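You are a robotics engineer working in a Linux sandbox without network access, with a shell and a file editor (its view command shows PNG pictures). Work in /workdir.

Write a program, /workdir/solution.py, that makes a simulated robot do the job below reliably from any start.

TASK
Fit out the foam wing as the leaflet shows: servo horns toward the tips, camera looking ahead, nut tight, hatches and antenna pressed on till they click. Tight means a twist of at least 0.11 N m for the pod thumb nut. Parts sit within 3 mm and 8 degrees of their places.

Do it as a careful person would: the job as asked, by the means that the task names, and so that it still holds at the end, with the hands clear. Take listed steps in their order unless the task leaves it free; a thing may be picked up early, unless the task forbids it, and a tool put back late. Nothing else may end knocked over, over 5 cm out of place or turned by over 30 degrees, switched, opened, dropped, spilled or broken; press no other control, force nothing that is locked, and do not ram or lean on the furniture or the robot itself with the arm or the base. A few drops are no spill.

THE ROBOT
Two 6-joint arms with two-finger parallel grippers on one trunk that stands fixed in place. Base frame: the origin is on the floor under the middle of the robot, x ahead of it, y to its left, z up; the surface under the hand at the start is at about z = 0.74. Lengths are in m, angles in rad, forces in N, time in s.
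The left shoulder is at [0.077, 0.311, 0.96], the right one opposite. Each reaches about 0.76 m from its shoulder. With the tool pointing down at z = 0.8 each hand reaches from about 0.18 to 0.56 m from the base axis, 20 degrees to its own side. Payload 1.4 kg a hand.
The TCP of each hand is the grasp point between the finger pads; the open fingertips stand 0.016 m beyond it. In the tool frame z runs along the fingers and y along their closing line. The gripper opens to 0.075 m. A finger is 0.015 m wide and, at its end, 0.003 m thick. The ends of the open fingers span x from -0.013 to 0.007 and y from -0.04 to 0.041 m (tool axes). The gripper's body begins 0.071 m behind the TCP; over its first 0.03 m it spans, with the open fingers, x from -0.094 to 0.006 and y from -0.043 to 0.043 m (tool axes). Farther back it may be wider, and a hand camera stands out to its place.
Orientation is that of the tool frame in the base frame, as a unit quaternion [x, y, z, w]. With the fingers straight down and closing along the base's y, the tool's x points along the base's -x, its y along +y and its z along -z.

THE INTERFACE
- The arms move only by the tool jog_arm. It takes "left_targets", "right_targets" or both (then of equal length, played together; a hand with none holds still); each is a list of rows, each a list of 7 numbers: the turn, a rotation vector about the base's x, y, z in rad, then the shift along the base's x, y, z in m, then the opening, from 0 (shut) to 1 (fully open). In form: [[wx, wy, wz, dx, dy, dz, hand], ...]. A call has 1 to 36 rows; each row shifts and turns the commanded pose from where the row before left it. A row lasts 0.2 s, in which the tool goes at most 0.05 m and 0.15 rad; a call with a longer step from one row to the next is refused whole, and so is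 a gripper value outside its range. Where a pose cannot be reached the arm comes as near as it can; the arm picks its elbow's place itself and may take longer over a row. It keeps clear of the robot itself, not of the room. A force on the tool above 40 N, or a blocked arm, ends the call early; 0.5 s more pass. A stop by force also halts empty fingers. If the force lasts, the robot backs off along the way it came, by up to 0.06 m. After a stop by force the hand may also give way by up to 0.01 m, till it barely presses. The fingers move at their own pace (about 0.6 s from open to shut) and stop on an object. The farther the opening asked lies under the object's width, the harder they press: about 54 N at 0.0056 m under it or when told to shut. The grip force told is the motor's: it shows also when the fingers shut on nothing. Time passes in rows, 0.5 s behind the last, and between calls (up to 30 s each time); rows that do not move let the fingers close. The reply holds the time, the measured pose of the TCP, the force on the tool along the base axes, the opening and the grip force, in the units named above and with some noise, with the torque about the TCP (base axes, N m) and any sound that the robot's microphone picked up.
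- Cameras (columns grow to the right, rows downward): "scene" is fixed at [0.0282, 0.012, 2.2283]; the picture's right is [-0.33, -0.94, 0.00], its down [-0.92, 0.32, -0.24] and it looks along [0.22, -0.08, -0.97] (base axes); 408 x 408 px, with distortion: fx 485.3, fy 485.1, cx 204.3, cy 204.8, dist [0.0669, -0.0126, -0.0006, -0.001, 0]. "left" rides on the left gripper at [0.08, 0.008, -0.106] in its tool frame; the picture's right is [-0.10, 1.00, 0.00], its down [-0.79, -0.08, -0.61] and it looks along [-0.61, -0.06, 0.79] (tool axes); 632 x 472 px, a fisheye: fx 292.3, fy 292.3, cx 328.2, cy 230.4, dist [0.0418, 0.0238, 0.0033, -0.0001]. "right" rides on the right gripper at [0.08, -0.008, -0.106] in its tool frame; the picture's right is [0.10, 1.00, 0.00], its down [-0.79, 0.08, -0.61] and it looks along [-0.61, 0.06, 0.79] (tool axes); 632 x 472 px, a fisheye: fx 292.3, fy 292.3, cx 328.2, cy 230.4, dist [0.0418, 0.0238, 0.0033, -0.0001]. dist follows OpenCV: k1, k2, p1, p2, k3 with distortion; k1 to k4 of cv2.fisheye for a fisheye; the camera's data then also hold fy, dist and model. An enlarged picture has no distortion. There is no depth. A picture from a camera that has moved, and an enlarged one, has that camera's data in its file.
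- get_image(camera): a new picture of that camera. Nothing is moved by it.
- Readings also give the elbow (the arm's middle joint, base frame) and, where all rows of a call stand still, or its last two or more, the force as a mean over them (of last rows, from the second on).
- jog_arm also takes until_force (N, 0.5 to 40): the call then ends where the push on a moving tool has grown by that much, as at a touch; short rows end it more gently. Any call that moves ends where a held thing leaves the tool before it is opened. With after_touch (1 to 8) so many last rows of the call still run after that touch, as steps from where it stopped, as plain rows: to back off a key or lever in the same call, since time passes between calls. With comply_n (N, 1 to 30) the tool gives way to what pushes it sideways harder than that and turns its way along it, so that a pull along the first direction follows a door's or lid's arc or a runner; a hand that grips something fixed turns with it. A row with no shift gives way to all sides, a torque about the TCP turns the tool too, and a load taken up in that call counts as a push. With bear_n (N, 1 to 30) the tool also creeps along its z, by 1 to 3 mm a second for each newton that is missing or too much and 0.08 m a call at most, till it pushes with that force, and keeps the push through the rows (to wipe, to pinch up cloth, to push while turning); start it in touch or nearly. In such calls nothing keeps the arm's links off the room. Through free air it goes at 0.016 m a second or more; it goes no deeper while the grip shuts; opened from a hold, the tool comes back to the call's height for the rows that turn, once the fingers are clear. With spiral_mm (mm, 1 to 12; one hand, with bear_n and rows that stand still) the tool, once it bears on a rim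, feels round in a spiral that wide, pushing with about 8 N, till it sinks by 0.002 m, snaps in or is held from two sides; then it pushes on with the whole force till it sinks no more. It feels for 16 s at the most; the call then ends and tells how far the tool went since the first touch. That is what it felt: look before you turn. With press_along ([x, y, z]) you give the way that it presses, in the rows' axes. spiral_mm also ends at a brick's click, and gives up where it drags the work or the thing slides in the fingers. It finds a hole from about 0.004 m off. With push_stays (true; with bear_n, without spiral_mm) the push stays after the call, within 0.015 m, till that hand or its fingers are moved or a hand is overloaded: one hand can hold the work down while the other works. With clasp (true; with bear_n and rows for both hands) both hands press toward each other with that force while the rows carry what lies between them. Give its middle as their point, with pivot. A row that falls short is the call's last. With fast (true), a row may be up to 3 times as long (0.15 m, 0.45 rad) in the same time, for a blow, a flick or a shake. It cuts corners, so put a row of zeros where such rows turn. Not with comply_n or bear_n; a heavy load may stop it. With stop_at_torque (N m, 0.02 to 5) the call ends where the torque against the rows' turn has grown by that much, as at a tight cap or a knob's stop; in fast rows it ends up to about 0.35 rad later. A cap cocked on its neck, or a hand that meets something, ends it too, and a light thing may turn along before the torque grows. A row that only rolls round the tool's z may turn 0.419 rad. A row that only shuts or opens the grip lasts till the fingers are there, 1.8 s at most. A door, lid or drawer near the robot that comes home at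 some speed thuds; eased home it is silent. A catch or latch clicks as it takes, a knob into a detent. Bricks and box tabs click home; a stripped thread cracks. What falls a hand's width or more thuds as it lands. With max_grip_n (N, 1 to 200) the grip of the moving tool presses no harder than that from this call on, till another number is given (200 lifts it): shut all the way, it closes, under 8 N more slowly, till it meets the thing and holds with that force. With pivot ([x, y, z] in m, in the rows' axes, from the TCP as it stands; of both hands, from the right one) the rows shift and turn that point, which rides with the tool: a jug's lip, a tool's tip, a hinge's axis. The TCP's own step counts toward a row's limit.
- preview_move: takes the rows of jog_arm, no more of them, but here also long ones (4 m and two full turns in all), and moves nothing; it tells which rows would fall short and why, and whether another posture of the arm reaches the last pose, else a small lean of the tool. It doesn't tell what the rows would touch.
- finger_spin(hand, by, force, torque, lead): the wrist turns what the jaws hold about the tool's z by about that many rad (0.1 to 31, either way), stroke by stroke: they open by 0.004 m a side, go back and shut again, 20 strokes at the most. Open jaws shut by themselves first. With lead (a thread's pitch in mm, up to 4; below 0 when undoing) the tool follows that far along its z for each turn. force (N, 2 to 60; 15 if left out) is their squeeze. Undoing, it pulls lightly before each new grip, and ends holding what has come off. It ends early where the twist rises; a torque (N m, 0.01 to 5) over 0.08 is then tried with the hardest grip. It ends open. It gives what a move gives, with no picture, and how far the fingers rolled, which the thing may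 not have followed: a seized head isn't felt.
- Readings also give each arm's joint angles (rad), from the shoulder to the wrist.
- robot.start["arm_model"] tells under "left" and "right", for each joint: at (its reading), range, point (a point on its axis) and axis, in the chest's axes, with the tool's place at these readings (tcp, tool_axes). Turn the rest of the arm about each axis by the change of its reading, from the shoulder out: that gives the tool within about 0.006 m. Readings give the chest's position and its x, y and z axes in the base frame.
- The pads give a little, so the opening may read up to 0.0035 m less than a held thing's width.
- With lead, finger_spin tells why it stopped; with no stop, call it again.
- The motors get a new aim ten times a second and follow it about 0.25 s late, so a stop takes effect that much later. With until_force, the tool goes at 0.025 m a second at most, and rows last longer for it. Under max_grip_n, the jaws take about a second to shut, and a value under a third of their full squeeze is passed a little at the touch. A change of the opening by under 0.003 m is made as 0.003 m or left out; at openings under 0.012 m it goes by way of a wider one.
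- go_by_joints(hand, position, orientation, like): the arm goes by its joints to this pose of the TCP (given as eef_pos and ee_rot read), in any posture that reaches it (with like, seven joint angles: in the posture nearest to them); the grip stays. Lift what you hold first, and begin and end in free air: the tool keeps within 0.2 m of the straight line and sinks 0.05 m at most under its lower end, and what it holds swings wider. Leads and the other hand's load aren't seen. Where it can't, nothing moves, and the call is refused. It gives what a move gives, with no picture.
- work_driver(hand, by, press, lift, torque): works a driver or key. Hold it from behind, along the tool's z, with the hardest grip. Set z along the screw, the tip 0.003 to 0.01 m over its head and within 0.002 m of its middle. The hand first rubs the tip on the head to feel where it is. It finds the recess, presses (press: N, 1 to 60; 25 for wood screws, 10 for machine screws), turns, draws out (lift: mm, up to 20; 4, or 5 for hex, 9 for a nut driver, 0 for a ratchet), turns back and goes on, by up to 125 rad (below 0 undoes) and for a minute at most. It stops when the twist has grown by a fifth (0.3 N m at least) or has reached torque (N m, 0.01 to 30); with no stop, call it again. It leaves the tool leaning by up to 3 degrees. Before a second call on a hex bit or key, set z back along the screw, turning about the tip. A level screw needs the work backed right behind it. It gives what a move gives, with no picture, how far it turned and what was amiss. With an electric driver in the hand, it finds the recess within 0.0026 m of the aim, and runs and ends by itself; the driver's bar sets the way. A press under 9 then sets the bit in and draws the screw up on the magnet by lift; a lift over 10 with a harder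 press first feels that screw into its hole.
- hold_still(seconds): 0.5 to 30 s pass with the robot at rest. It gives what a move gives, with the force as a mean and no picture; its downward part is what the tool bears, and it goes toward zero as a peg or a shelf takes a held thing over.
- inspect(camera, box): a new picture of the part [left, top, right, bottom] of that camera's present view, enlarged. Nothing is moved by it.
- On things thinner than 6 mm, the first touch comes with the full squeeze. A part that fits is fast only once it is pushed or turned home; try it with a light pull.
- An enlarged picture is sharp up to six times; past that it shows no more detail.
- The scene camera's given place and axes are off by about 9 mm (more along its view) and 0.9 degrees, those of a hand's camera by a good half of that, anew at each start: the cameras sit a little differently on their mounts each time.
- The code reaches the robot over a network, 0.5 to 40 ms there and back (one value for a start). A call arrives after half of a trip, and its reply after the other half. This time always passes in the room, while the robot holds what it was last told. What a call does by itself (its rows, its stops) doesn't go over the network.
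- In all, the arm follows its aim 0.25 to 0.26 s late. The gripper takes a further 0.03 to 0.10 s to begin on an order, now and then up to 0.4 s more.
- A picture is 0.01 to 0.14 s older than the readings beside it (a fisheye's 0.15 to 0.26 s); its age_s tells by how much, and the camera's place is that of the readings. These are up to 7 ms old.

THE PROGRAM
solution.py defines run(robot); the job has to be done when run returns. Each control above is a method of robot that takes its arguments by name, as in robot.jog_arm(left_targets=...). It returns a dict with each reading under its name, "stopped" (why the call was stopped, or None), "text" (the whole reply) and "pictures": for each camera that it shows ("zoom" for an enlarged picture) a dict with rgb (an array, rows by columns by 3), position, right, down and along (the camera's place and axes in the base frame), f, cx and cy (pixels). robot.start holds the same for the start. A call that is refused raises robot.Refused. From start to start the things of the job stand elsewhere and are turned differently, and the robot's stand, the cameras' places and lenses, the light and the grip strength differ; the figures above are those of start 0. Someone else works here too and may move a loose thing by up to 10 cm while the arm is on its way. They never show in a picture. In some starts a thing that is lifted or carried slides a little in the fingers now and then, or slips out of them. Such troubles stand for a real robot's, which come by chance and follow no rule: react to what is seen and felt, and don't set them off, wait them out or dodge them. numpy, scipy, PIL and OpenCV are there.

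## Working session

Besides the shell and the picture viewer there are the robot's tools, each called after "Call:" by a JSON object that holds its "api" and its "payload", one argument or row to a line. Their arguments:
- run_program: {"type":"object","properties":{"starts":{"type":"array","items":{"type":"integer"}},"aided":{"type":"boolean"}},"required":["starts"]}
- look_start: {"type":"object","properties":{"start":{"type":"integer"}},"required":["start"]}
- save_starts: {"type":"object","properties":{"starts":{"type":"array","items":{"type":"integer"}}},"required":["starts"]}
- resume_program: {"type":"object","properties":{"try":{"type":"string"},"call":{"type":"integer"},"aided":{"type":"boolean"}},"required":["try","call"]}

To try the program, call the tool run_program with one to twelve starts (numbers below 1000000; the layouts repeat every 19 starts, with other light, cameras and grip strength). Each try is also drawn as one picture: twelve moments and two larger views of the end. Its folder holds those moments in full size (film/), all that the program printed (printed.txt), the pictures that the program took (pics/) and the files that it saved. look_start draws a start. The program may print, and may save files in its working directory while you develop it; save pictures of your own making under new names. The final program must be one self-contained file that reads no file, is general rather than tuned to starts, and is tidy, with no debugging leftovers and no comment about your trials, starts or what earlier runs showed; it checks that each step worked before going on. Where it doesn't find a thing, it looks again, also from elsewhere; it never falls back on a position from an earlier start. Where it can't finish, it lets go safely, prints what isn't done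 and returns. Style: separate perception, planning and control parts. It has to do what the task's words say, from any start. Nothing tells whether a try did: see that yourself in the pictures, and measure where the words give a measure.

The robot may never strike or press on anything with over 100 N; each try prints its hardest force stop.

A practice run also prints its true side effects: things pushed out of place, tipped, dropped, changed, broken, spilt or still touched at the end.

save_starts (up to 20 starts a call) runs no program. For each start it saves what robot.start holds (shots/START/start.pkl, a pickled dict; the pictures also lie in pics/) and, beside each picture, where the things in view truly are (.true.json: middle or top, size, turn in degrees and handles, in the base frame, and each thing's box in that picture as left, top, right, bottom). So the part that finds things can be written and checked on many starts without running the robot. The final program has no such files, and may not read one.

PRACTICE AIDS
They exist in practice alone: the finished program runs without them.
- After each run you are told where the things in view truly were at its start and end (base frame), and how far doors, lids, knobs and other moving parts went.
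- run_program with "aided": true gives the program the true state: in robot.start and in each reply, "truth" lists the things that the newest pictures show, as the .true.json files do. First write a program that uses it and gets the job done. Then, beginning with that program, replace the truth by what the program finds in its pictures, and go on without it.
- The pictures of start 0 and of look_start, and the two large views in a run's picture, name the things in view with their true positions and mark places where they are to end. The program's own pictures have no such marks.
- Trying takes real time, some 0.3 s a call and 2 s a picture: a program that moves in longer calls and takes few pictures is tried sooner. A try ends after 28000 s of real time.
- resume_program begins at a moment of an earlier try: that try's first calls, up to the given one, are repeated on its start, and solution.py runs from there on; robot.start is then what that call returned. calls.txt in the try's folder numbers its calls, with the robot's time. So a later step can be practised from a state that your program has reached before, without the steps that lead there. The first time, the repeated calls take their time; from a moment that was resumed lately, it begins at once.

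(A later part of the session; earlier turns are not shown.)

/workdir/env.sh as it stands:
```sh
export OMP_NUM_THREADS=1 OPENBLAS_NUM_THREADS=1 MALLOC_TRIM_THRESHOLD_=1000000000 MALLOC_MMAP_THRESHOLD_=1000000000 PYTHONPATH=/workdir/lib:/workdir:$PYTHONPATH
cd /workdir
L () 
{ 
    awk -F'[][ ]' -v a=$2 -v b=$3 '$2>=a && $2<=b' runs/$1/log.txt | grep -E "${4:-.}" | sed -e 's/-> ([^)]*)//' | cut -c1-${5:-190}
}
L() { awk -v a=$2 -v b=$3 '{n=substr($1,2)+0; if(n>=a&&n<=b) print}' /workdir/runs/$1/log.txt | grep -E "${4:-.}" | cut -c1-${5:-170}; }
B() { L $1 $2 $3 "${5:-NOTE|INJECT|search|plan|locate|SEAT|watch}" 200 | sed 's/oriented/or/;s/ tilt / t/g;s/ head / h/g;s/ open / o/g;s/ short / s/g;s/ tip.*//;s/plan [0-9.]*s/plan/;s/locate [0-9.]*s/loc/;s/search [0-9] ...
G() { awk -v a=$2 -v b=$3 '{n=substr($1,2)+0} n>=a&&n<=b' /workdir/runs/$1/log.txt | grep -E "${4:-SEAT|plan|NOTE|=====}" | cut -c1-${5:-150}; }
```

View /workdir/runs/043_start1013/film.png

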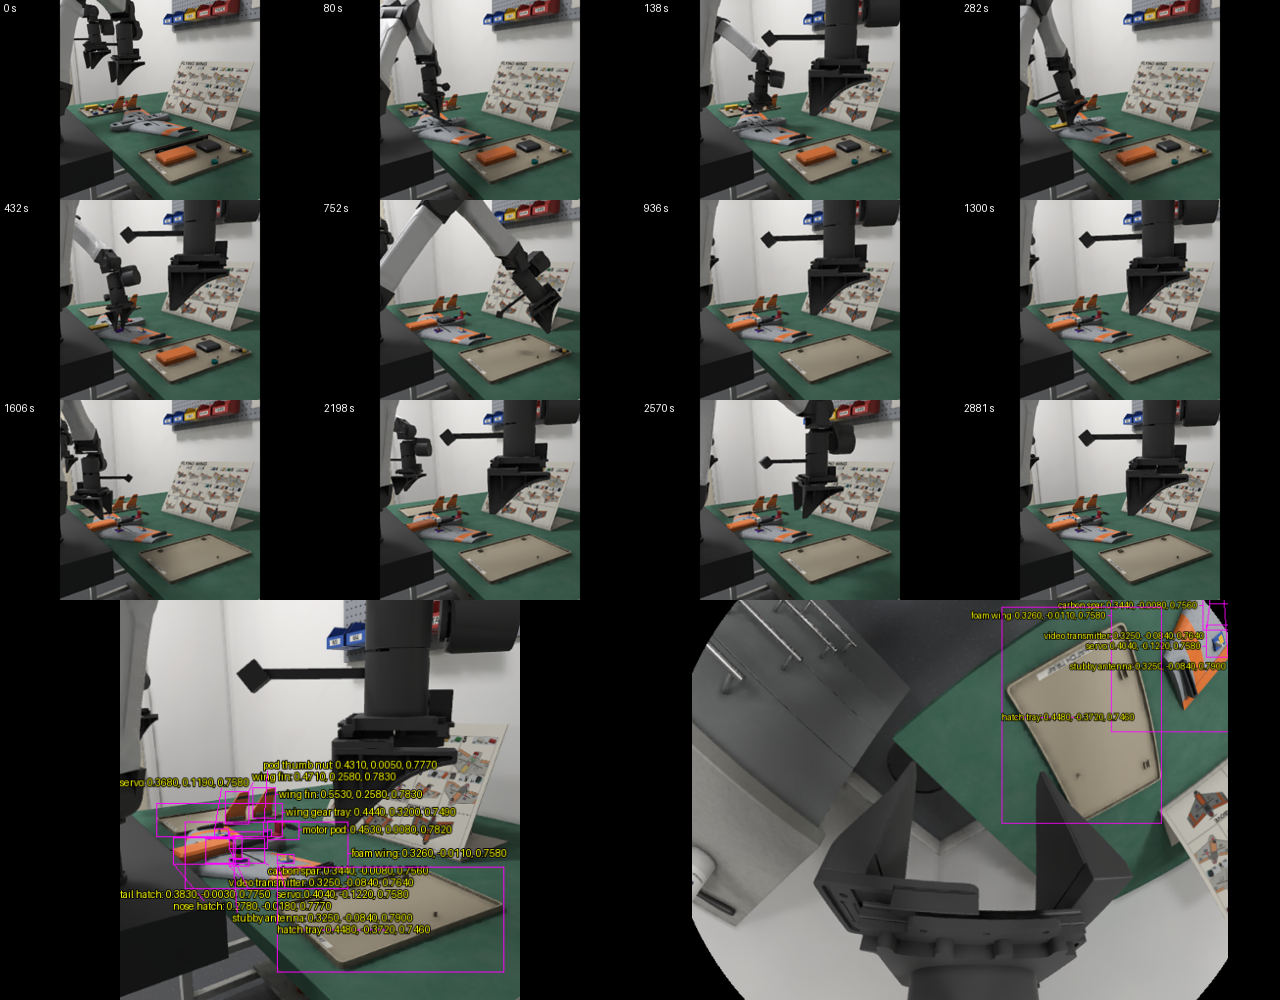

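```bash
cd /workdir; source env.sh; sed -n '600,700p' runs/043_start1013/calls.txt | cut -c1-130 | awk 'NR%1==0' | head -100; ls runs/043_start1013/pics | wc -l
```

```text
600 821.9 s jog_arm
601 823.0 s jog_arm
602 824.0 s jog_arm
603 824.7 s jog_arm
604 825.6 s jog_arm
605 826.8 s jog_arm
606 830.4 s jog_arm
607 830.8 s get_image
608 830.9 s inspect
609 833.9 s jog_arm
610 834.3 s get_image
611 834.3 s inspect
612 835.6 s jog_arm
613 836.8 s jog_arm
614 838.1 s jog_arm
615 839.4 s jog_arm
616 840.9 s jog_arm
617 842.0 s jog_arm
618 843.0 s jog_arm
619 844.1 s jog_arm
620 845.1 s jog_arm
621 845.4 s get_image
622 845.5 s inspect
623 849.8 s jog_arm
624 853.6 s jog_arm
625 854.0 s get_image
626 854.0 s inspect
627 860.1 s jog_arm
628 860.5 s get_image
629 860.5 s inspect
630 864.0 s jog_arm
631 864.4 s get_image
632 864.4 s inspect
633 869.8 s jog_arm
634 870.2 s get_image
635 870.2 s inspect
636 875.1 s jog_arm
637 875.4 s get_image
638 875.5 s inspect
639 882.6 s jog_arm
640 885.0 s jog_arm
641 885.4 s get_image
642 885.4 s inspect
643 892.0 s jog_arm
644 892.3 s get_image
645 892.4 s inspect
646 898.3 s jog_arm
647 898.7 s get_image
648 898.7 s inspect
649 905.2 s jog_arm
650 908.5 s jog_arm
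651 908.8 s get_image
652 908.9 s inspect
653 913.8 s jog_arm
654 915.6 s jog_arm
655 916.0 s get_image
656 916.0 s inspect
657 921.9 s jog_arm
658 923.7 s jog_arm
659 924.0 s get_image
660 924.1 s inspect
661 926.4 s jog_arm
662 929.4 s jog_arm
663 929.8 s get_image
664 929.8 s inspect
665 935.8 s jog_arm
666 939.4 s jog_arm
667 939.8 s get_image
668 939.8 s inspect
669 945.9 s jog_arm
670 946.3 s get_image
671 946.3 s inspect
672 950.7 s jog_arm
673 951.1 s get_image
674 951.1 s inspect
675 955.1 s jog_arm
676 955.5 s get_image
677 955.5 s inspect
678 961.0 s jog_arm
679 961.4 s get_image
680 961.5 s inspect
681 968.6 s jog_arm
682 970.9 s jog_arm
683 971.3 s get_image
684 971.3 s inspect
685 977.5 s jog_arm
686 977.9 s get_image
687 977.9 s inspect
688 983.2 s jog_arm
689 983.5 s get_image
690 983.6 s inspect
691 988.6 s jog_arm
692 991.6 s jog_arm
693 991.9 s get_image
694 992.0 s inspect
695 996.6 s jog_arm
696 998.4 s jog_arm
697 998.8 s get_image
698 998.8 s inspect
699 1004.1 s jog_arm
1534
```

```bash
cd /workdir; sed -n '215,470p' src/k_job.py
```

```text
        giver, taker = self.arms[part.bearer], self.arms[part.bearer].other
        self.look_at_load(giver, part)
        carry = self.planner.take_over(part.kind, part.frame, giver.grip_width, self.planner.ends_for(part, taker.hand, seat))
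        if not carry.take:
            raise Trouble(f"the {part.name} cannot be handed over")
        with self.trying(carry.take):
            giver.travel(carry.take.frame @ inv(part.frame))
            self.look_at_load(giver, part)
            hold = replace(carry.take, frame=giver.tool @ part.frame)
            taker.opening = hold.opening
            taker.travel(hold.tool @ STAND_OFF)
            try:
                hold.frame = self.scene.watch_load(taker.look(focus_on(part.kind, hold.frame, 20)), part, giver.tool, 3)
                if hold.frame is None:
                    raise Trouble(f"the {part.name} does not show in the other hand")
                self.grasp(part, hold, -hold.tool[:3, 2])
            finally:
                free = taker if part.bearer == giver.hand else giver
                free.set_opening(free.width + 10)
                free.move(free.tool @ STAND_OFF, stride=10)
                free.park()
        return carry.seat

    def draw_out(self, arm, part, seat, hold):
        """Lifts a part out of its seat, or leaves it there if the wing comes along."""
        tool, calibration = arm.tool, self.rig.calibration
        before, height = (calibration.state.copy(), calibration.covariance.copy()), (inv(self.scene.wing) @ tool)[2, 3]
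        arm.rise(seat.rim + 14)
        self.look_at_load(arm, part)
        if not self.scene.wing_seen or (inv(self.scene.wing) @ arm.tool)[2, 3] - height < 0.4 * (arm.tool - tool)[2, 3]:
            calibration.state, calibration.covariance = before
            calibration.loosen("wing", 6, 3)
            arm.move(shift(0, 0, 2) @ tool, stride=5)
            self.let_go(arm, part, hold)
            part.bearer, part.frame, part.seat = "wing", seat.frame @ nearest_symmetry(part.kind, seat.frame, part.frame), seat
            raise Trouble(f"the {part.name} sticks in the wing")

    # ---- leaving a part

    def look_at_load(self, arm, part):
        return arm.look(focus_on(part.kind, arm.tool @ part.frame))

    def let_go(self, arm, part, hold):
        self.scene.lay(part, hold.frame @ hold.symmetry)
        arm.set_opening(self.planner.widest(part, hold))
        if arm.width > arm.opening + 1.5:       # the fingertips have caught on something wider
            arm.set_opening(arm.width + 6)
        arm.rise(45, way_out(arm.tool))

    def set_down(self, part, frame=None):
        """Sets a held part down on the table, in the given pose if it can be."""
        arm = self.arms[part.bearer]
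        arm.other.park()
        hold = None if frame is None else self.planner.leaving(part, arm.grip_width, frame, self.planner.obstacles())[1]
        for _ in range(3):
            hold = hold or self.planner.put_aside(part, arm.grip_width)
            if hold is None:
                raise Trouble(f"there is no way to set the {part.name} down")
            arm.travel(shift(0, 0, 30) @ hold.tool)
            self.look_at_load(arm, part)
            if part.in_doubt:
                self.watch_from_side(arm, part)
            if hold := self.planner.leaving(part, arm.grip_width, hold.frame, self.planner.obstacles())[1]:
                arm.move(shift(0, 0, 10) @ hold.tool, stride=10)
                arm.move(shift(0, 0, 2) @ hold.tool, stride=4)
                arm.move(shift(0, 0, max(-1.5, (arm.tool - hold.tool)[2, 3] - 4.5)) @ hold.tool, stride=2)
                self.let_go(arm, part, hold)
                return
        raise Trouble(f"the {part.name} keeps slipping")

    def hold_for(self, part, seat):
        arm = self.arms[part.bearer]
        _, hold = self.planner.leaving(part, arm.grip_width, self.scene.wing @ seat.frame, self.planner.obstacles(), seat)
        if hold is None:
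            raise Trouble(f"the {part.name} cannot be put in as it is held")
        return hold

    def misfit(self, arm, part, seat):
        return misfit(part.kind, seat, inv(self.scene.wing) @ arm.tool @ part.frame)

    def steer(self, arm, part, seat, aim, lean=(0, 0, 0), rows=2):
        """Moves a held part toward a point (x, y, z) off its seat, leaning by a rotation vector."""
        at = self.misfit(arm, part, seat)
        righting = (lean - at[3:]) * (np.abs(lean - at[3:]) * part.kind.shape.extent > 0.25) * (1, 1, part.kind.turns < 8)
        foot = apply(self.scene.wing @ shift(*at[:3]) @ seat.frame, (0, 0, 0))
        goal = leaned(foot, self.scene.wing, np.r_[aim - at[:3], righting]) @ arm.tool
        arm.move(goal, stride=max(gap(goal, arm.tool)[0] / (rows - 0.1), 0.1))
        return self.misfit(arm, part, seat)

    def sink(self, arm, part, seat, aim, lean=(0, 0, 0), stride=4):
        """Lowers a held part in short steps, until it is at a point or rests lightly on something."""
        at, lag, free = self.misfit(arm, part, seat), 0, min(arm.force[2], 1)
        while at[2] > aim[2] + 0.5 and lag < 7 and arm.force[2] - free < LIGHT_TOUCH:
            height = max(aim[2] - 1, at[2] - stride)
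            at = self.steer(arm, part, seat, np.r_[aim[:2], height], lean)
            lag += at[2] - height
        return at

    def line_up(self, arm, part, seat, aims, lean):
        """Brings a held part to the mouth of its seat."""
        for number, aim in enumerate(aims):
            self.steer(arm, part, seat, aim, lean, 3 if number else 4)
            if number == 0 or number == 1 and seat.fit not in ("pocket", "slot"):
                self.look_at_load(arm, part)

    def feel_for(self, arm, part, seat, aim, lean, across):
        """Lowers a held part to a point in its seat.  Where it lands on the rim, it is drawn to and
        fro there; tells whether it has sunk in."""
        at = self.sink(arm, part, seat, aim, lean, 3)
        side = -1 if at[:2] @ across > 0 else 1
        for offset in side * np.array([2, 3, 0, -2.5, -4, 0, 4]):
            if at[2] < aim[2] + 2.2:
                break
            bearing = np.clip(1.5 - arm.force[2], -1, 1.5)
            at = self.steer(arm, part, seat, np.r_[aim[:2] + offset * across, at[2] - bearing], lean, 4)
        return at[2] < aim[2] + 2.2

    def push_to_walls(self, arm, part, seat, way, height, lean):
        """Pushes a part that has dipped into its seat against the walls that the signs in `way` name."""
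        at = self.misfit(arm, part, seat)
        for _ in range(3):
            aside = np.where(way, way * np.maximum(at[:2] * way, 2), at[:2])
            at = self.steer(arm, part, seat, np.r_[aside, height], lean, 4)
            if np.all(at[:2] * way >= 0.6 * np.abs(way)):
                break
        return at[:2] + 0.5 * way

    def lower_in(self, arm, part, seat, aside, short, lean=(0, 0, 0)):
        """Lowers a held part from the mouth of its seat as far as the fingers can follow; tells whether it is caught."""
        depth, limit = max(short - 3, 0), max(seat.caught - 1.5, short - 0.5)
        at = self.steer(arm, part, seat, np.r_[aside, max(seat.rim - 3, depth - 1)], lean, 4)
        at = self.sink(arm, part, seat, np.r_[at[:2], depth], lean, 6)
        if at[2] > depth + 1 and seat.fit in ("pocket", "slot"):
            at = self.steer(arm, part, seat, np.r_[at[:2] - np.clip(aside, -1, 1), at[2] - 2], lean)
        if seat.fit == "pocket" and limit + 1 > at[2] > max(depth, limit - 3.5):
            self.rig.calibration.loosen("wing", 1.8, 0.5)
            self.look_at_load(arm, part)
            at = self.misfit(arm, part, seat)
            return not self.scene.wing_seen or np.abs(at[:2]).max() < 2.5 and at[2] < max(seat.caught, short) + 0.5
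        return at[2] < limit

    def slot_in(self, arm, part, seat, corner, lean, short):
        """Dips a held part into its slot and lowers it along the slot's end; tells whether it is caught.
        The spar, which the fingers cannot follow far, is let go with its end still dipped."""
        along, across = slot_axes(seat)
        height = seat.rim - (1 if part.name == "fin" else 4)
        if not self.feel_for(arm, part, seat, np.r_[-4 * corner * along, height], lean, across):
            return False
        aside = self.push_to_walls(arm, part, seat, corner * along, height, lean)
        return self.lower_in(arm, part, seat, aside, short, lean * (part.name == "spar"))

    def snap_on(self, arm, part, seat, feeling):
        """Presses a held part home, if need be after feeling for its clips; tells whether it went on."""
        if seat.fit == "clips":
            self.steer(arm, part, seat, np.r_[0, 0, seat.rim - 2], rows=3)
        elif not self.feel_for(arm, part, seat, np.r_[0, 0, seat.rim - 4.5], np.zeros(3), unit((inv(self.scene.wing) @ arm.tool)[:2, 0])):
            return False
        part.clicked = feeling and arm.feel_in(SNAP_FORCES[0]) or arm.press_down(SNAP_FORCES[0])
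        self.rig.calibration.loosen("wing", 2, 0.6)
        if part.clicked:
            return True
        self.look_at_load(arm, part)
        at = self.misfit(arm, part, seat)
        return at[2] < seat.caught - 1.5 and np.linalg.norm(at[:2]) < 2

    def screw_on(self, arm, part, seat):
        """Sets the nut on the stud and gives it a first turn; tells whether it has stayed on."""
        self.steer(arm, part, seat, np.r_[0, 0, seat.caught - 1], rows=3)
        arm.move(*arm.rolls(1)[:36], bear_n=3)
        self.rig.calibration.loosen("wing", 4, 3)
        self.look_at_load(arm, part)
        at = self.misfit(arm, part, seat)
        return np.linalg.norm(at[:2]) < 5 and -2 < at[2] < seat.rim - 0.3

    def hover(self, arm, part, seat):
        """Brings a held part over its seat and measures where it is."""
        hold = self.hold_for(part, seat)
        goal = shift(0, 0, seat.rim + 22 - hold.short) @ hold.tool
        arm.travel(arm.rolls(-1, goal)[:18][-1] if seat.fit == "thread" else goal)
        view = self.look_at_load(arm, part)
        return self.scene.wing_seen or self.scene.find_anew(view, "wing")

    def enter(self, arm, part, seat, hold, corner, feeling):
        """One attempt to bring a held part from over its seat into it; tells whether it is caught."""
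        lean, aims = way_in(seat, corner)
        self.line_up(arm, part, seat, aims, lean)
        if seat.fit == "thread":
            return self.screw_on(arm, part, seat)
        if seat.clicks and arm.tool[2, 2] < -math.cos(UPRIGHT):
            return self.snap_on(arm, part, seat, feeling and seat.fit == "clips")
        if seat.fit == "slot":
            return self.slot_in(arm, part, seat, corner, lean, hold.short)
        aside = self.push_to_walls(arm, part, seat, corner, aims[-1][2] - 0.5, lean) if seat.fit == "pocket" else np.zeros(2)
        return self.lower_in(arm, part, seat, aside, hold.short)

    def insert(self, part, seat):
        """Brings a held part into its seat until it is caught there, and lets it go."""
        arm = self.arms[part.bearer]
        for attempt, corner in enumerate(np.array([(1, 1), (-1, -1), (1, 1), (1, -1), (-1, 1)])):
            seen = self.hover(arm, part, seat)
            if not seen:
                self.find_wing()
                self.hover(arm, part, seat)
            if not seen or part.in_doubt or part.kind.slender or attempt == 2:
                self.watch_from_side(arm, part)
            hold = self.hold_for(part, seat)
            caught = self.enter(arm, part, seat, hold, self.planner.corner_for(hold, seat, corner), attempt > 1)
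            self.rig.calibration.loosen("wing", 1.8, 0.5)
            if caught:
                self.let_go(arm, part, hold)
                part.bearer, part.frame, part.seat = "wing", seat.frame @ hold.symmetry, seat
                return
            self.draw_out(arm, part, seat, hold)
        raise Trouble(f"the {part.name} does not go in")

    def watch_from_side(self, arm, part):
        """Has the other hand's camera measure how a part is held."""
        tool, used = arm.tool, []
        point, radius = focus_on(part.kind, tool @ part.frame)
        across = tool[:3, 1] * np.sign(tool[:3, 1] @ (point - self.rig.calibration.kinematics[arm.other.hand].base))
        for _ in range(2):
            view = arm.other.look_at(point, 280, [(point, radius)], used, [unit(across - 0.6 * Z)])
            if view is None or self.scene.wing_seen and self.scene.watch_load(view, part, arm.tool) is not None:
                break
            used.append(unit(point - view.camera[:3, 3]))
        arm.other.park()

    # ---- making sure of a part in its seat

    def examine(self, part, aslant=False):
        """Measures how a part lies in its seat: from where a hand is, or else aslant, which tells heights better."""
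        scene = self.scene
        point, radius = focus_on(part.kind, scene.where(part))
        arm = min(self.arms.values(), key=lambda arm: np.linalg.norm(arm.tool[:3, 3] - point))
        if np.linalg.norm(arm.tool[:3, 3] - point) < 130 and not aslant and not part.kind.thin:
            view = arm.look((point, radius))
            if scene.wing_seen and scene.check_seat(view, part):
                return
        if not any(scene.check_seat(view, part) for view in self.views_aslant(part)):
            scene.lose(part, point)
            raise Trouble(f"the {part.name} is not in its place")

    def views_aslant(self, part, aside=0):
        """Slanting views, one after another, of a part in its seat; of a thin part, views across it."""
        scene, used = self.scene, []
        point, radius = focus_on(part.kind, scene.where(part) @ shift(0, aside, 0))
        sides = slot_axes(part.seat)[1:] if part.kind.thin else np.eye(2)
        ways = [unit(scene.wing[:3, :2] @ side - 1.1 * Z) for side in np.vstack([sides, -sides])]
        for _ in range(3):
            view = self.look_around(point, 200, radius, used, ways)
            if scene.wing_seen or scene.find_anew(view, "wing"):
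                yield view

    def reach_for(self, part, point):
        """Brings the shut fingertips of a hand to a point on or beside a part in its seat; gives that arm."""
        hand, tool = self.planner.touch(apply(self.scene.where(part), point))
```

```bash
cd /workdir; source env.sh; cat show3.py; ls runs/043_start1013/pics | grep png | sed -n '255,300p' | tr '\n' ' '; awk '$4=="get_image"||$4=="inspect"{n++; if($1>=606&&$1<=650) printf "%s:%d ",$1,n}' runs/043_start1013/calls.txt; sed -n '470,700p' src/k_job.py
```

```text
import sys,glob,cv2,numpy as np
size=int(sys.argv[1]); ims=[]
for a in sys.argv[2:]:
    run,calls=a.split(':'); r,s=run.split('_')
    for c in calls.split(','):
        f=glob.glob(f'/workdir/runs/{r}_start{s}/pics/{int(c):03d}_*.png')[0]; im=cv2.imread(f)
        k=size/max(im.shape[:2]); im=cv2.resize(im,None,fx=k,fy=k,interpolation=cv2.INTER_AREA); im=np.pad(im,((0,size-im.shape[0]),(0,size-im.shape[1]),(0,0)))
        cv2.putText(im,f'{s}:{c}',(4,16),0,0.5,(0,255,255),1); ims.append(im)
n=min(len(ims),max(1,1600//size))
while len(ims)%n: ims.append(ims[0]*0)
cv2.imwrite('/workdir/v/a.png',np.vstack([np.hstack(ims[i:i+n]) for i in range(0,len(ims),n)]))
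1376_right.png 1377_zoom.png 1379_right.png 1380_zoom.png 1383_left.png 1384_zoom.png 1386_left.png 1387_zoom.png 1389_left.png 1390_zoom.png 1393_right.png 1394_zoom.png 1397_left.png 1398_zoom.png 1402_right.png 1403_zoom.png 1406_left.png 1407_zoom.png 1410_right.png 1411_zoom.png 1413_right.png 1414_zoom.png 1416_right.png 1417_zoom.png 1419_right.png 1420_zoom.png 1422_right.png 1423_zoom.png 1426_left.png 1427_zoom.png 1429_left.png 142_left.png 1430_zoom.png 1432_left.png 1433_zoom.png 1436_right.png 1437_zoom.png 143_zoom.png 1440_left.png 1441_zoom.png 1444_right.png 1445_zoom.png 1448_left.png 1449_zoom.png 1452_right.png 1453_zoom.png 607:201 608:202 610:203 611:204 621:205 622:206 625:207 626:208 628:209 629:210 631:211 632:212 634:213 635:214 637:215 638:216 641:217 642:218 644:219 645:220 647:221 648:222         hand, tool = self.planner.touch(apply(self.scene.where(part), point))
        if hand is None:
            raise Trouble(f"there is no way to touch the {part.name}")
        arm = self.arms[hand]
        arm.other.park()
        arm.opening = 0
        arm.travel(shift(0, 0, 25) @ tool)
        before = self.scene.wing
        arm.look(focus_on(part.kind, self.scene.where(part)))
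        self.touch_down(arm, self.scene.wing @ inv(before) @ tool)
        return arm

    def press(self, part, force):
        """Presses on a part in its seat, where it stands out the most."""
        arm = self.reach_for(part, part.kind.knobs[standing_out(part, part.kind.knobs).argmax()])
        part.clicked |= arm.press_down(force)
        self.rig.calibration.loosen("wing", 1.5, 0.4)
        arm.rise(45)
        arm.set_opening(45)

    def touch_down(self, arm, tool):
        for height in (8, 3, -1):
            arm.move(shift(0, 0, height) @ tool, stride=5)

    def raised_ends(self, part):
        """The sides (1 for the left, -1 for the right) on which the spar stands out of its slot."""
        part.frame, ends = part.seat.frame, {}
        for aside, sides in ((0, {1, -1}), (75, {1}), (-75, {-1})):
            views = self.views_aslant(part, aside)
            while not sides <= ends.keys() and (view := next(views, None)):
                ends = self.scene.raised_ends(view, part.seat) | ends
        return [side for side, raised in ends.items() if raised]

    def sink_spar(self, part, seat):
        """Checks the spar, and pushes an end that rests on the foam along, for it to drop; tells whether it is home."""
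        ends = self.raised_ends(part)
        if len(ends) == 1:
            arm = self.reach_for(part, (0, ends[0] * (part.kind.shape.high[1] + 32), 16))
            arm.move(shift(*-32 * ends[0] * self.scene.wing[:3, 1]) @ arm.tool, stride=4)
            self.rig.calibration.loosen("wing", 3, 1)
            arm.rise(45)
        elif ends and part.score:       # it is first felt for on the deck beside the slot, and then searched for
            part.frame, part.askew, part.score = shift(0, 0, seat.rim) @ seat.frame, True, 0.0
        elif ends:
            self.scene.lose(part, self.scene.where(part)[:3, 3])
        return not ends

    def secure(self, part, seat):
        """Checks a part that has been let go, and presses it if need be; tells whether it is home."""
        for attempt in range(3):
            self.examine(part)
            if not (sits_well(part) or part.clicked or part.kind.thin):
                self.examine(part, aslant=True)
            if part.clicked or sits_well(part) and not seat.clicks:
                return True
            if attempt == 2 or np.linalg.norm(misfit(part.kind, seat, part.frame)[:2]) > 2.5:
                break
            self.press(part, SNAP_FORCES[attempt + 1] if seat.clicks else 5)
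        part.askew = not sits_well(part)
        return not part.askew

    # ---- the nut

    def steady_wing(self, arm, stroke):
        """Brings a hand's fingers around a fin's socket, clear of the other hand's stroke."""
        kinematics = self.rig.calibration.kinematics[arm.other.hand]
        middle = stroke[len(stroke) // 4:len(stroke) - len(stroke) // 4:4]
        hold = self.planner.steadying(arm.hand, sum((arm_obstacles(kinematics, other, NUT_OPENING) for other in middle), []))
        if hold is None:
            raise Trouble("there is no way to hold the wing")
        with self.trying(hold):
            arm.opening = hold.opening
            arm.travel(shift(0, 0, 35) @ hold.tool)
            arm.look()
            self.reach_around(arm, self.scene.wing @ hold.grasp, "wing")

    def nut_height(self, arm, part):
        self.rig.calibration.loosen("wing", 2, 1)
        view = arm.look(focus_on(part.kind, self.scene.where(part), 16))
        if not (self.scene.wing_seen and self.scene.check_seat(view, part)):
            raise Trouble("the nut does not show on the stud")
        return misfit(part.kind, part.seat, part.frame)[2]

    def tighten(self, part, seat):
        """Runs the nut down the stud until it is tight, while the other hand holds the wing.  The nut's
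        height is measured between bouts of strokes, with the foam let go."""
        self.examine(part)
        height = misfit(part.kind, seat, part.frame)[2]
        hand = max(HANDS, key=lambda hand: min(len(self.planner.stroke(hand, height)), 32) - (hand == "left"))
        arm = self.arms[hand]
        arm.other.park()
        arm.opening = NUT_OPENING
        stroke = self.planner.stroke(hand, height)
        arm.travel(shift(0, 0, 20) @ stroke[len(stroke) // 2])
        self.steady_wing(arm.other, stroke)
        arm.move(*shift(0, 0, 10) @ self.planner.stroke(hand, height, arm.other.as_obstacles())[:len(stroke) // 2][::-1])
        heights, stops = [self.nut_height(arm, part)], 0
        while len(heights) < 10 and not (stops == 2 and heights[-1] < SEATED):
            arm.other.set_opening(0)
            if arm.other.width < 6:
                raise Trouble("the fingers did not close on the wing")
            stalled = len(heights) > 1 and heights[-2] - heights[-1] < 0.2 and heights[-1] > SEATED
            near = heights[-1] < NEARLY_DOWN or stops and heights[-1] < SEATED
            stops = self.run_down(arm, part, heights[-1], near, stalled)
            arm.other.set_opening(SOCKET_OPENING)
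            heights.append(self.nut_height(arm, part))
        arm.rise(45)
        arm.other.rise(45)
        return stops == 2 and heights[-1] < SEATED

    def run_down(self, arm, part, height, near, stalled):
        """A bout of strokes on the nut, slow ones if it is nearly down; tells how many in a row were
        stopped by its twist."""
        stops = 0
        for number in range(7):
            stroke = self.planner.stroke(arm.hand, height, arm.other.as_obstacles())
            arm.move(stroke[0], stride=4)
            arm.set_opening(0)
            if abs(arm.width - part.kind.shape.high[0] * 2) > 3.5:
                raise Trouble("the fingers did not close on the nut")
            stroke = arm.rolls(1)[:8 if stops else len(stroke)]
            if near:
                stopped = arm.move(*stroke, swing=0.05, stop_at_torque=TIGHT)
            else:
                stopped = arm.move(*stroke, stop_at_torque=2 * TIGHT, **{"bear_n": 3} if stalled else {"swing": 0.25, "fast": True})
            stops = stops + 1 if "torque" in (stopped or "") else 0
            height -= PITCH * len(stroke) * ROLL_STEP / (2 * np.pi)
            arm.set_opening(NUT_OPENING)
            arm.move(*shift(0, 0, 8) @ arm.rolls(-1), swing=0.35, stride=8, fast=True)
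            if stops == 2 or stalled and number or not near and (stops or height < NEARLY_DOWN):
                break
        return stops

    # ---- bringing things within reach

    def slide(self, name, goal):
        """Slides the wing or a tray to a pose, if a hand can."""
        if goal is None or not (hold := self.planner.sliding(name, goal)):
            return
        arm, calibration = self.arms[hold.hand], self.rig.calibration
        arm.other.park()
        arm.opening = FULL_OPENING if name == "wing" else hold.opening + 4
        arm.travel(shift(0, 0, 45) @ hold.tool)
        self.look_over(arm, name)
        self.reach_around(arm, calibration.place(name) @ hold.grasp, name)
        opening = arm.opening
        arm.set_opening(0)
        held = inv(arm.tool) @ calibration.place(name)
        arm.move(goal @ inv(held), stride=10, swing=0.04)
        calibration.put(name, arm.tool @ held)
        arm.set_opening(opening)
        arm.rise(45)
        self.look_over(arm, name)

    def look_over(self, arm, name):
        view = arm.look()
        if name == "wing" and not (self.scene.wing_seen or self.scene.find_anew(view, "wing")):
            self.find_wing()
            raise Trouble("the wing is not where it was thought to be")

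    def arrange(self):
        for tray in TRAYS.values():
            self.slide(tray.name, self.planner.tray_goal(tray.name))

    # ---- the order of work

    @contextlib.contextmanager
    def trying(self, hold):
        """Has the planner shun a hold if it leads to trouble."""
        try:
            yield
        except Slip:
            raise
        except Trouble:
            self.planner.shunned.append(hold)
            raise

    def carry(self, seat):
        """Takes the part for a seat one carry further."""
        part, carry = self.choose(seat)
        part.askew = False
        if not carry.take:
            return self.nudge(part)
        with self.trying(carry.take):
            if not (hold := self.approach(part, carry.take)):
                return None
            self.take(part, hold)
        if part.obscure:
            part.obscure, part.oriented, part.lost_at = False, False, None
            return self.set_down(part)
        if not carry.leave:
            with self.trying(carry.take):
                return self.insert(part, self.hand_over(part, seat))
        with self.trying(carry.leave):
            return self.insert(part, carry.seat) if carry.seat else self.set_down(part, carry.leave.frame)

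    def advance(self, seat):
        """Takes the work on a seat one step further; tells whether the seat is finished."""
        for part in self.candidates(seat):
            if not part.lies and not (part.missed and any(other.lies for other in self.candidates(seat))):
                self.find(part, seat)
        part = self.scene.occupant(seat)
        if part is None or part.askew:
            self.slide("wing", self.planner.wing_goal())
            self.carry(seat)
            part = self.scene.occupant(seat)
        if part is None or part.askew:
            return False
        return bool({"nut": self.tighten, "spar": self.sink_spar}.get(part.name, self.secure)(part, seat))

    def recover(self):
        """Frees both hands and lifts them clear."""
        for arm in self.arms.values():
            if not self.scene.load(arm.hand) and arm.opening < arm.width - 1.5:
                arm.set_opening(arm.width + 8)
        for arm in self.arms.values():
            if self.planner.hemmed_in(arm.hand, arm.tool, arm.width):
                arm.rise(50)
        for hand in HANDS:
            if (part := self.scene.load(hand)) and (socket := self.planner.socket_for(part, self.arms[hand].grip_width)):
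                with self.trying(self.hold_for(part, socket)):
                    self.insert(part, socket)
            elif part:
                self.set_down(part)

    def abandon_loads(self):
        """Lowers whatever is still held until it touches, and lets it go."""
        for arm in self.arms.values():
            if part := self.scene.load(arm.hand):
                self.scene.lose(part, arm.tool[:3, 3])
                arm.move(shift(0, 0, TABLE - arm.tool[2, 3]) @ arm.tool, stride=8, until_force=6)
```

```bash
cd /workdir; source env.sh; python3 show3.py 400 043_1013:611,622,626,629,632,635,638,642,645,648,652,656; sed -n '700,790p' src/k_job.py; sed -n '75,153p' src/k_job.py
```

```text
                arm.move(shift(0, 0, TABLE - arm.tool[2, 3]) @ arm.tool, stride=8, until_force=6)
                arm.set_opening(arm.width + 10)
                arm.rise(60)

    def withdraw(self):
        for arm in sorted(self.arms.values(), key=lambda arm: arm.route(self.planner.parking(arm.hand)) is None):
            arm.park()

    def persist(self, step, tries):
        """Takes a step again and again until it is through; it gives False while there is more to do."""
        for _ in range(tries):
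            try:
                self.recover()
                if step() is not False:
                    return True
            except (Trouble, ArithmeticError, ValueError, LookupError, TypeError) as trouble:
                print(f"A step went wrong: {trouble}")
        return False

    def fit(self, seat):
        """Works on a seat; tells whether it is finished."""
        finished = self.persist(lambda: self.advance(seat), 24)
        self.done.append(seat)
        self.planner.shunned.clear()
        return finished

    def work(self):
        """Fits the seats in their order, and presses on again what has come unlatched; gives the seats that are not finished."""
        undone = list(SEATS)
        for seat in SEATS:
            if self.fit(seat):
                undone.remove(seat)
            elif self.scene.occupant(seat) is None:
                break
        latches = [seat for seat in SEATS if seat.clicks and seat not in undone]
        for part in self.scene.parts:
            part.clicked = False
        for seat in latches:
            if self.rig.latched < len(latches):
                self.done.remove(seat)
                self.fit(seat)
        return undone + latches if self.rig.latched < len(latches) else undone


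def run(robot):
    job, undone = Job(Rig(robot)), SEATS
    if job.persist(job.survey, 3):
        job.persist(job.arrange, 1)
        undone = job.work()
    if not job.persist(job.withdraw, 3):
        with contextlib.suppress(Trouble):
            job.abandon_loads()
            job.withdraw()
    print("Not done, or not sure: " + ", ".join(seat.name for seat in undone) if undone else "The wing is fitted out.")
    def find(self, part, seat):
        """Looks for the part for a seat: near where it was last, then over its tray, then over the whole table."""
        if part.missed > 1:
            raise Trouble(f"the {part.name} is gone")
        scene, tray = self.scene, self.rig.calibration.place(TRAYS[part.kind.tray].name)[:3, 3]
        places = [(np.r_[part.lost_at[:2], TABLE], 230)] * 2 if part.lost_at is not None else []
        places += [(tray, 290)] * 2 + [(apply(scene.wing, (x, y, 0)), 300) for x in (-40, 130) for y in (130, -130, 380, -380)]
        used = []
        for number, (point, distance) in enumerate(places):
            used = used if number and np.allclose(point, places[number - 1][0]) else []
            view = self.look_around(point, distance, 0.45 * distance, used)
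            if point is tray:
                scene.find_anew(view, TRAYS[part.kind.tray].name, SIDE[part.kind.tray])
            scene.search(view, [part], point)
            if part.lost_at is not None and scene.fell_into(view, part, seat) or part.lies and self.confirm(part, used):
                return
        if part.name != "spar" or part.lost_at is None or math.dist(part.lost_at[:2], (scene.wing @ seat.frame)[:2, 3]) > 40:
            part.missed += 1
            raise Trouble(f"the {part.name} is not to be found")
        part.bearer, part.frame, part.seat, part.score = "wing", seat.frame, seat, LIKELY     # only its slot can hide it

    def confirm(self, part, used):
        """Tells whether a part that has been spotted is really there, if need be by a closer look."""
        point, radius = focus_on(part.kind, self.scene.where(part))
        if part.score < SURE and not self.scene.locate(self.look_around(point, 180, radius, list(used)), part):
            self.scene.lose(part, part.lost_at)
        return part.lies

    def find_lettering(self, part):
        """Looks at a part from other sides until it is known which way up it lies."""
        used = [-Z]
        for _ in range(4):
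            if not part.oriented:
                point, radius = focus_on(part.kind, self.scene.where(part))
                self.scene.locate(self.look_around(point, 170, radius, used), part)
        part.obscure, part.oriented = not part.oriented and part.lost_at is not None, True

    def find_wing(self):
        used = []
        for _ in range(3):
            view = self.look_around(self.scene.wing[:3, 3], 340, 150, used)
            if self.scene.wing_seen or self.scene.find_anew(view, "wing"):
                return
        raise Trouble("the wing is not to be found")

    # ---- taking a part

    def candidates(self, seat):
        return [part for part in self.scene.parts if part.name == seat.kind and part.seat not in self.done]

    def choose(self, seat):
        """The part for a seat and its next carry."""
        parts, plans = [part for part in self.candidates(seat) if part.lies], []
        in_the_way = [part for part in parts if gap(self.scene.where(part), self.scene.wing @ seat.frame)[0] < 45]
        for part in in_the_way or sorted(parts, key=lambda part: part.seat is None):
            if all(carry.cost > 2 for carry, _ in plans):
                plans.append((self.planner.plan(part, seat), part))
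        carry, part = min(plans, key=lambda pair: pair[0].cost)
        return part, carry

    def nudge(self, part):
        """Draws a part that cannot be taken where it lies to a better place, under the shut fingertips."""
        scene, before = self.scene, self.scene.where(part)
        plan = None if part.seat else self.planner.nudge(part)
        if plan is None:
            scene.lose(part, before[:3, 3])
            raise Trouble(f"there is no way to take the {part.name}")
        arm, (tool, way) = self.arms[plan[0]], plan[1:]
        arm.other.park()
        arm.opening = 0
        arm.travel(shift(0, 0, 35) @ tool)
        if scene.locate(arm.look(focus_on(part.kind, before, 20)), part) and gap(scene.where(part), before)[0] < 12:
            self.touch_down(arm, scene.where(part) @ inv(before) @ tool)
            arm.move(shift(0, 0, -9) @ arm.tool, stride=5)
            arm.move(shift(*way - 8 * Z) @ arm.tool, stride=8)
            arm.rise(50)
        arm.set_opening(FULL_OPENING)
        scene.lose(part, before[:3, 3] + way)
Traceback (most recent call last):
  File "/workdir/show3.py", line 6, in <module>
    f=glob.glob(f'/workdir/runs/{r}_start{s}/pics/{int(c):03d}_*.png')[0]; im=cv2.imread(f)
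      ~~~~~~~~~~~~~~~~~~~~~~~~~~~~~~~~~~~~~~~~~~~~~~~~~~~~~~~~~~~~~~~~^^^
IndexError: list index out of range
```

View /workdir/v/a.png

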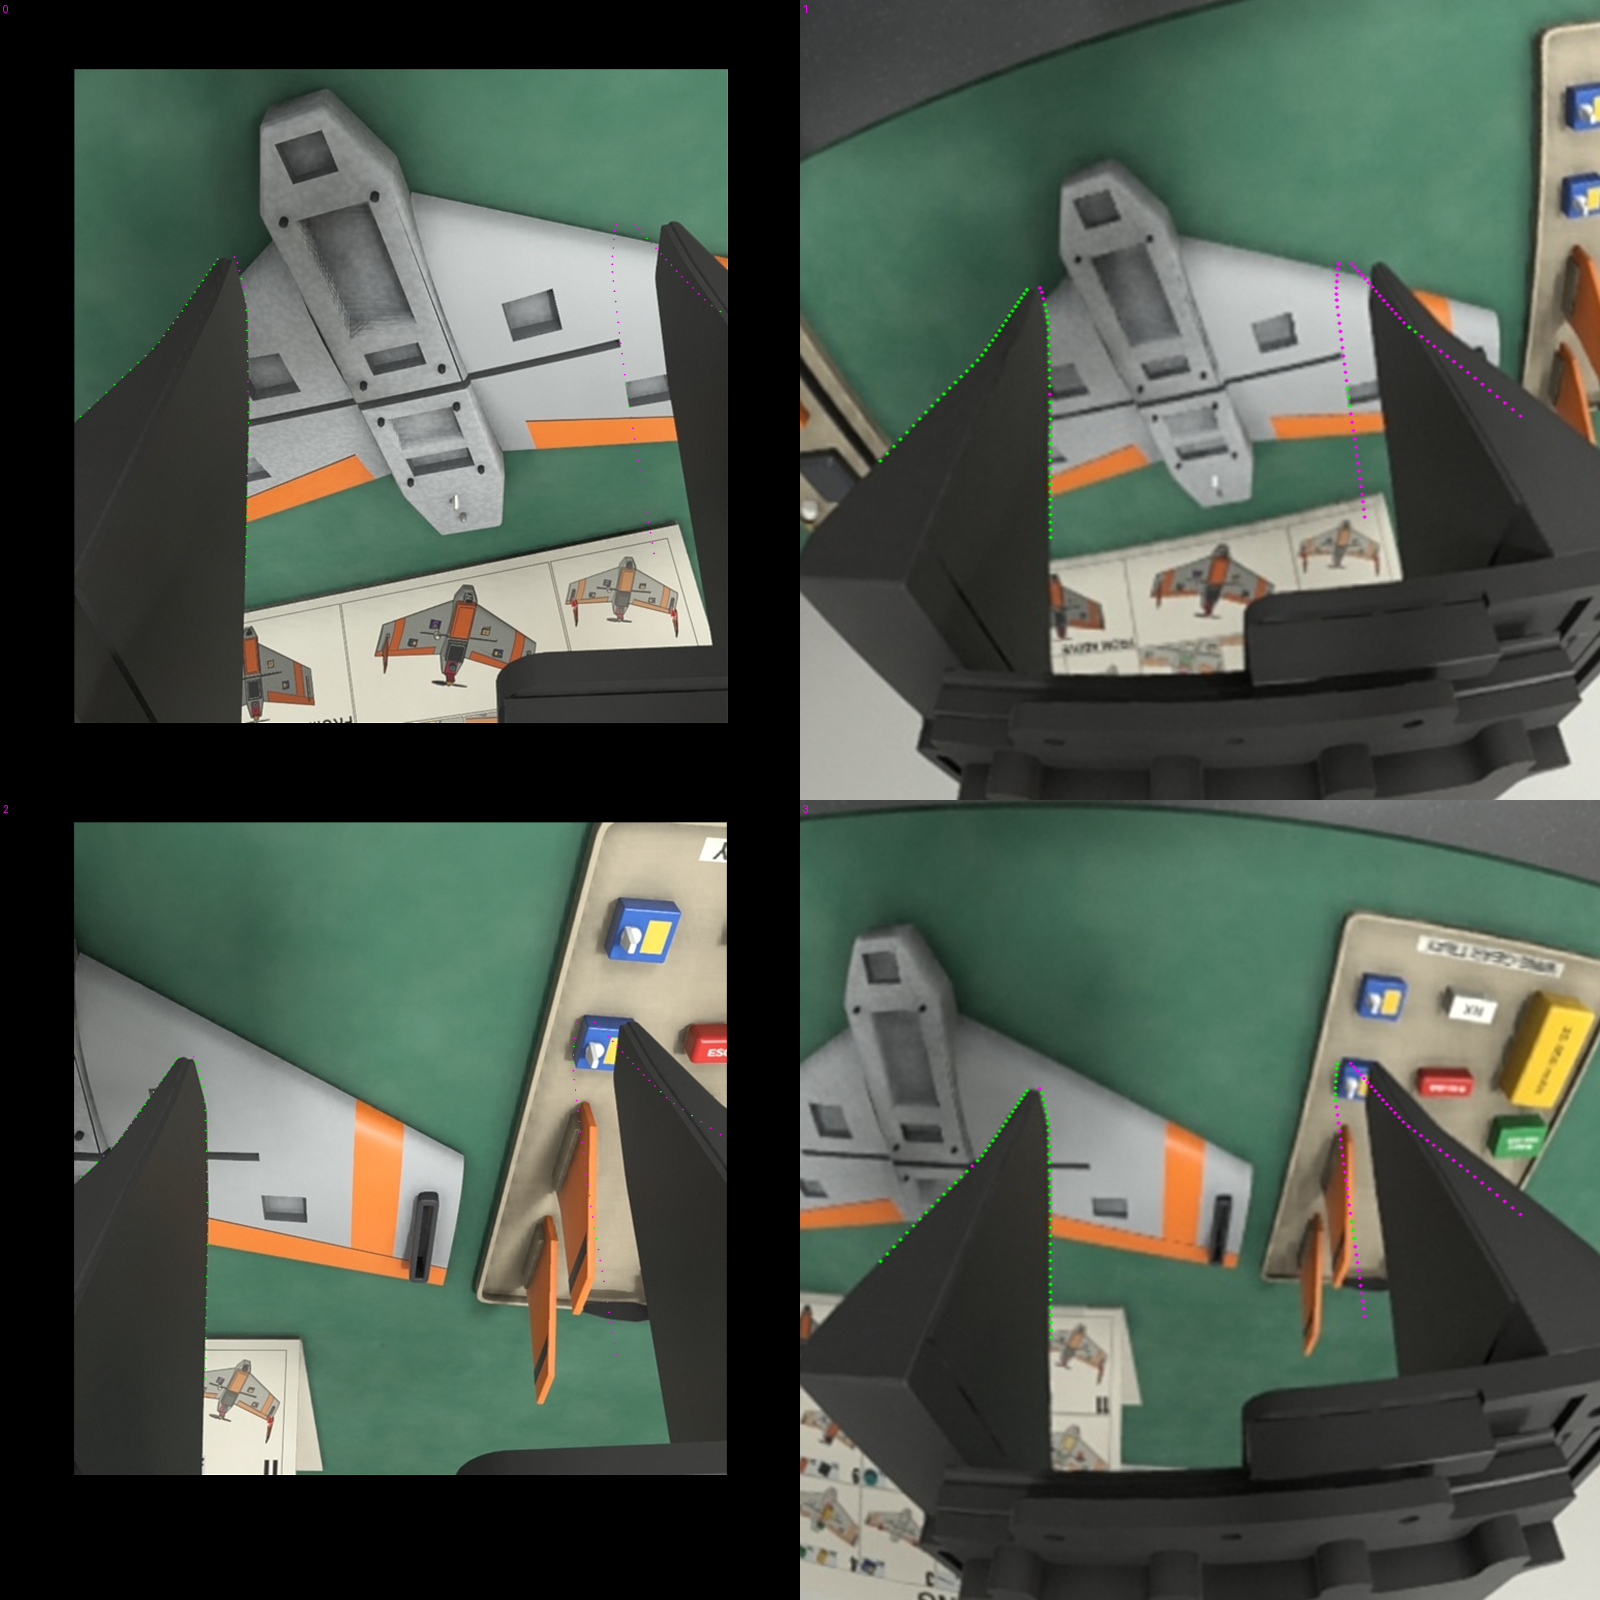

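```bash
cd /workdir; source env.sh; ls runs/043_start1013/pics | grep png | sort -n | awk -F_ '$1>=595&&$1<=690' | tr '\n' ' '
```

```text
596_right.png 597_zoom.png 600_right.png 601_zoom.png 609_right.png 610_zoom.png 617_right.png 618_zoom.png 625_right.png 626_zoom.png 628_left.png 629_zoom.png 633_right.png 634_zoom.png 636_right.png 637_zoom.png 645_right.png 646_zoom.png 649_left.png 650_zoom.png 658_left.png 659_zoom.png 661_left.png 662_zoom.png 673_left.png 674_zoom.png 677_right.png 678_zoom.png 680_right.png 681_zoom.png 683_right.png 684_zoom.png 686_right.png 687_zoom.png 689_right.png 690_zoom.png 
```

```bash
cd /workdir; source env.sh; python3 show3.py 400 043_1013:662,674,678,681,684,687,690,694 || ls runs/043_start1013/pics | grep png | sort -n | awk -F_ '$1>=690&&$1<=720' | tr '\n' ' '
```

```text
(no output)
```

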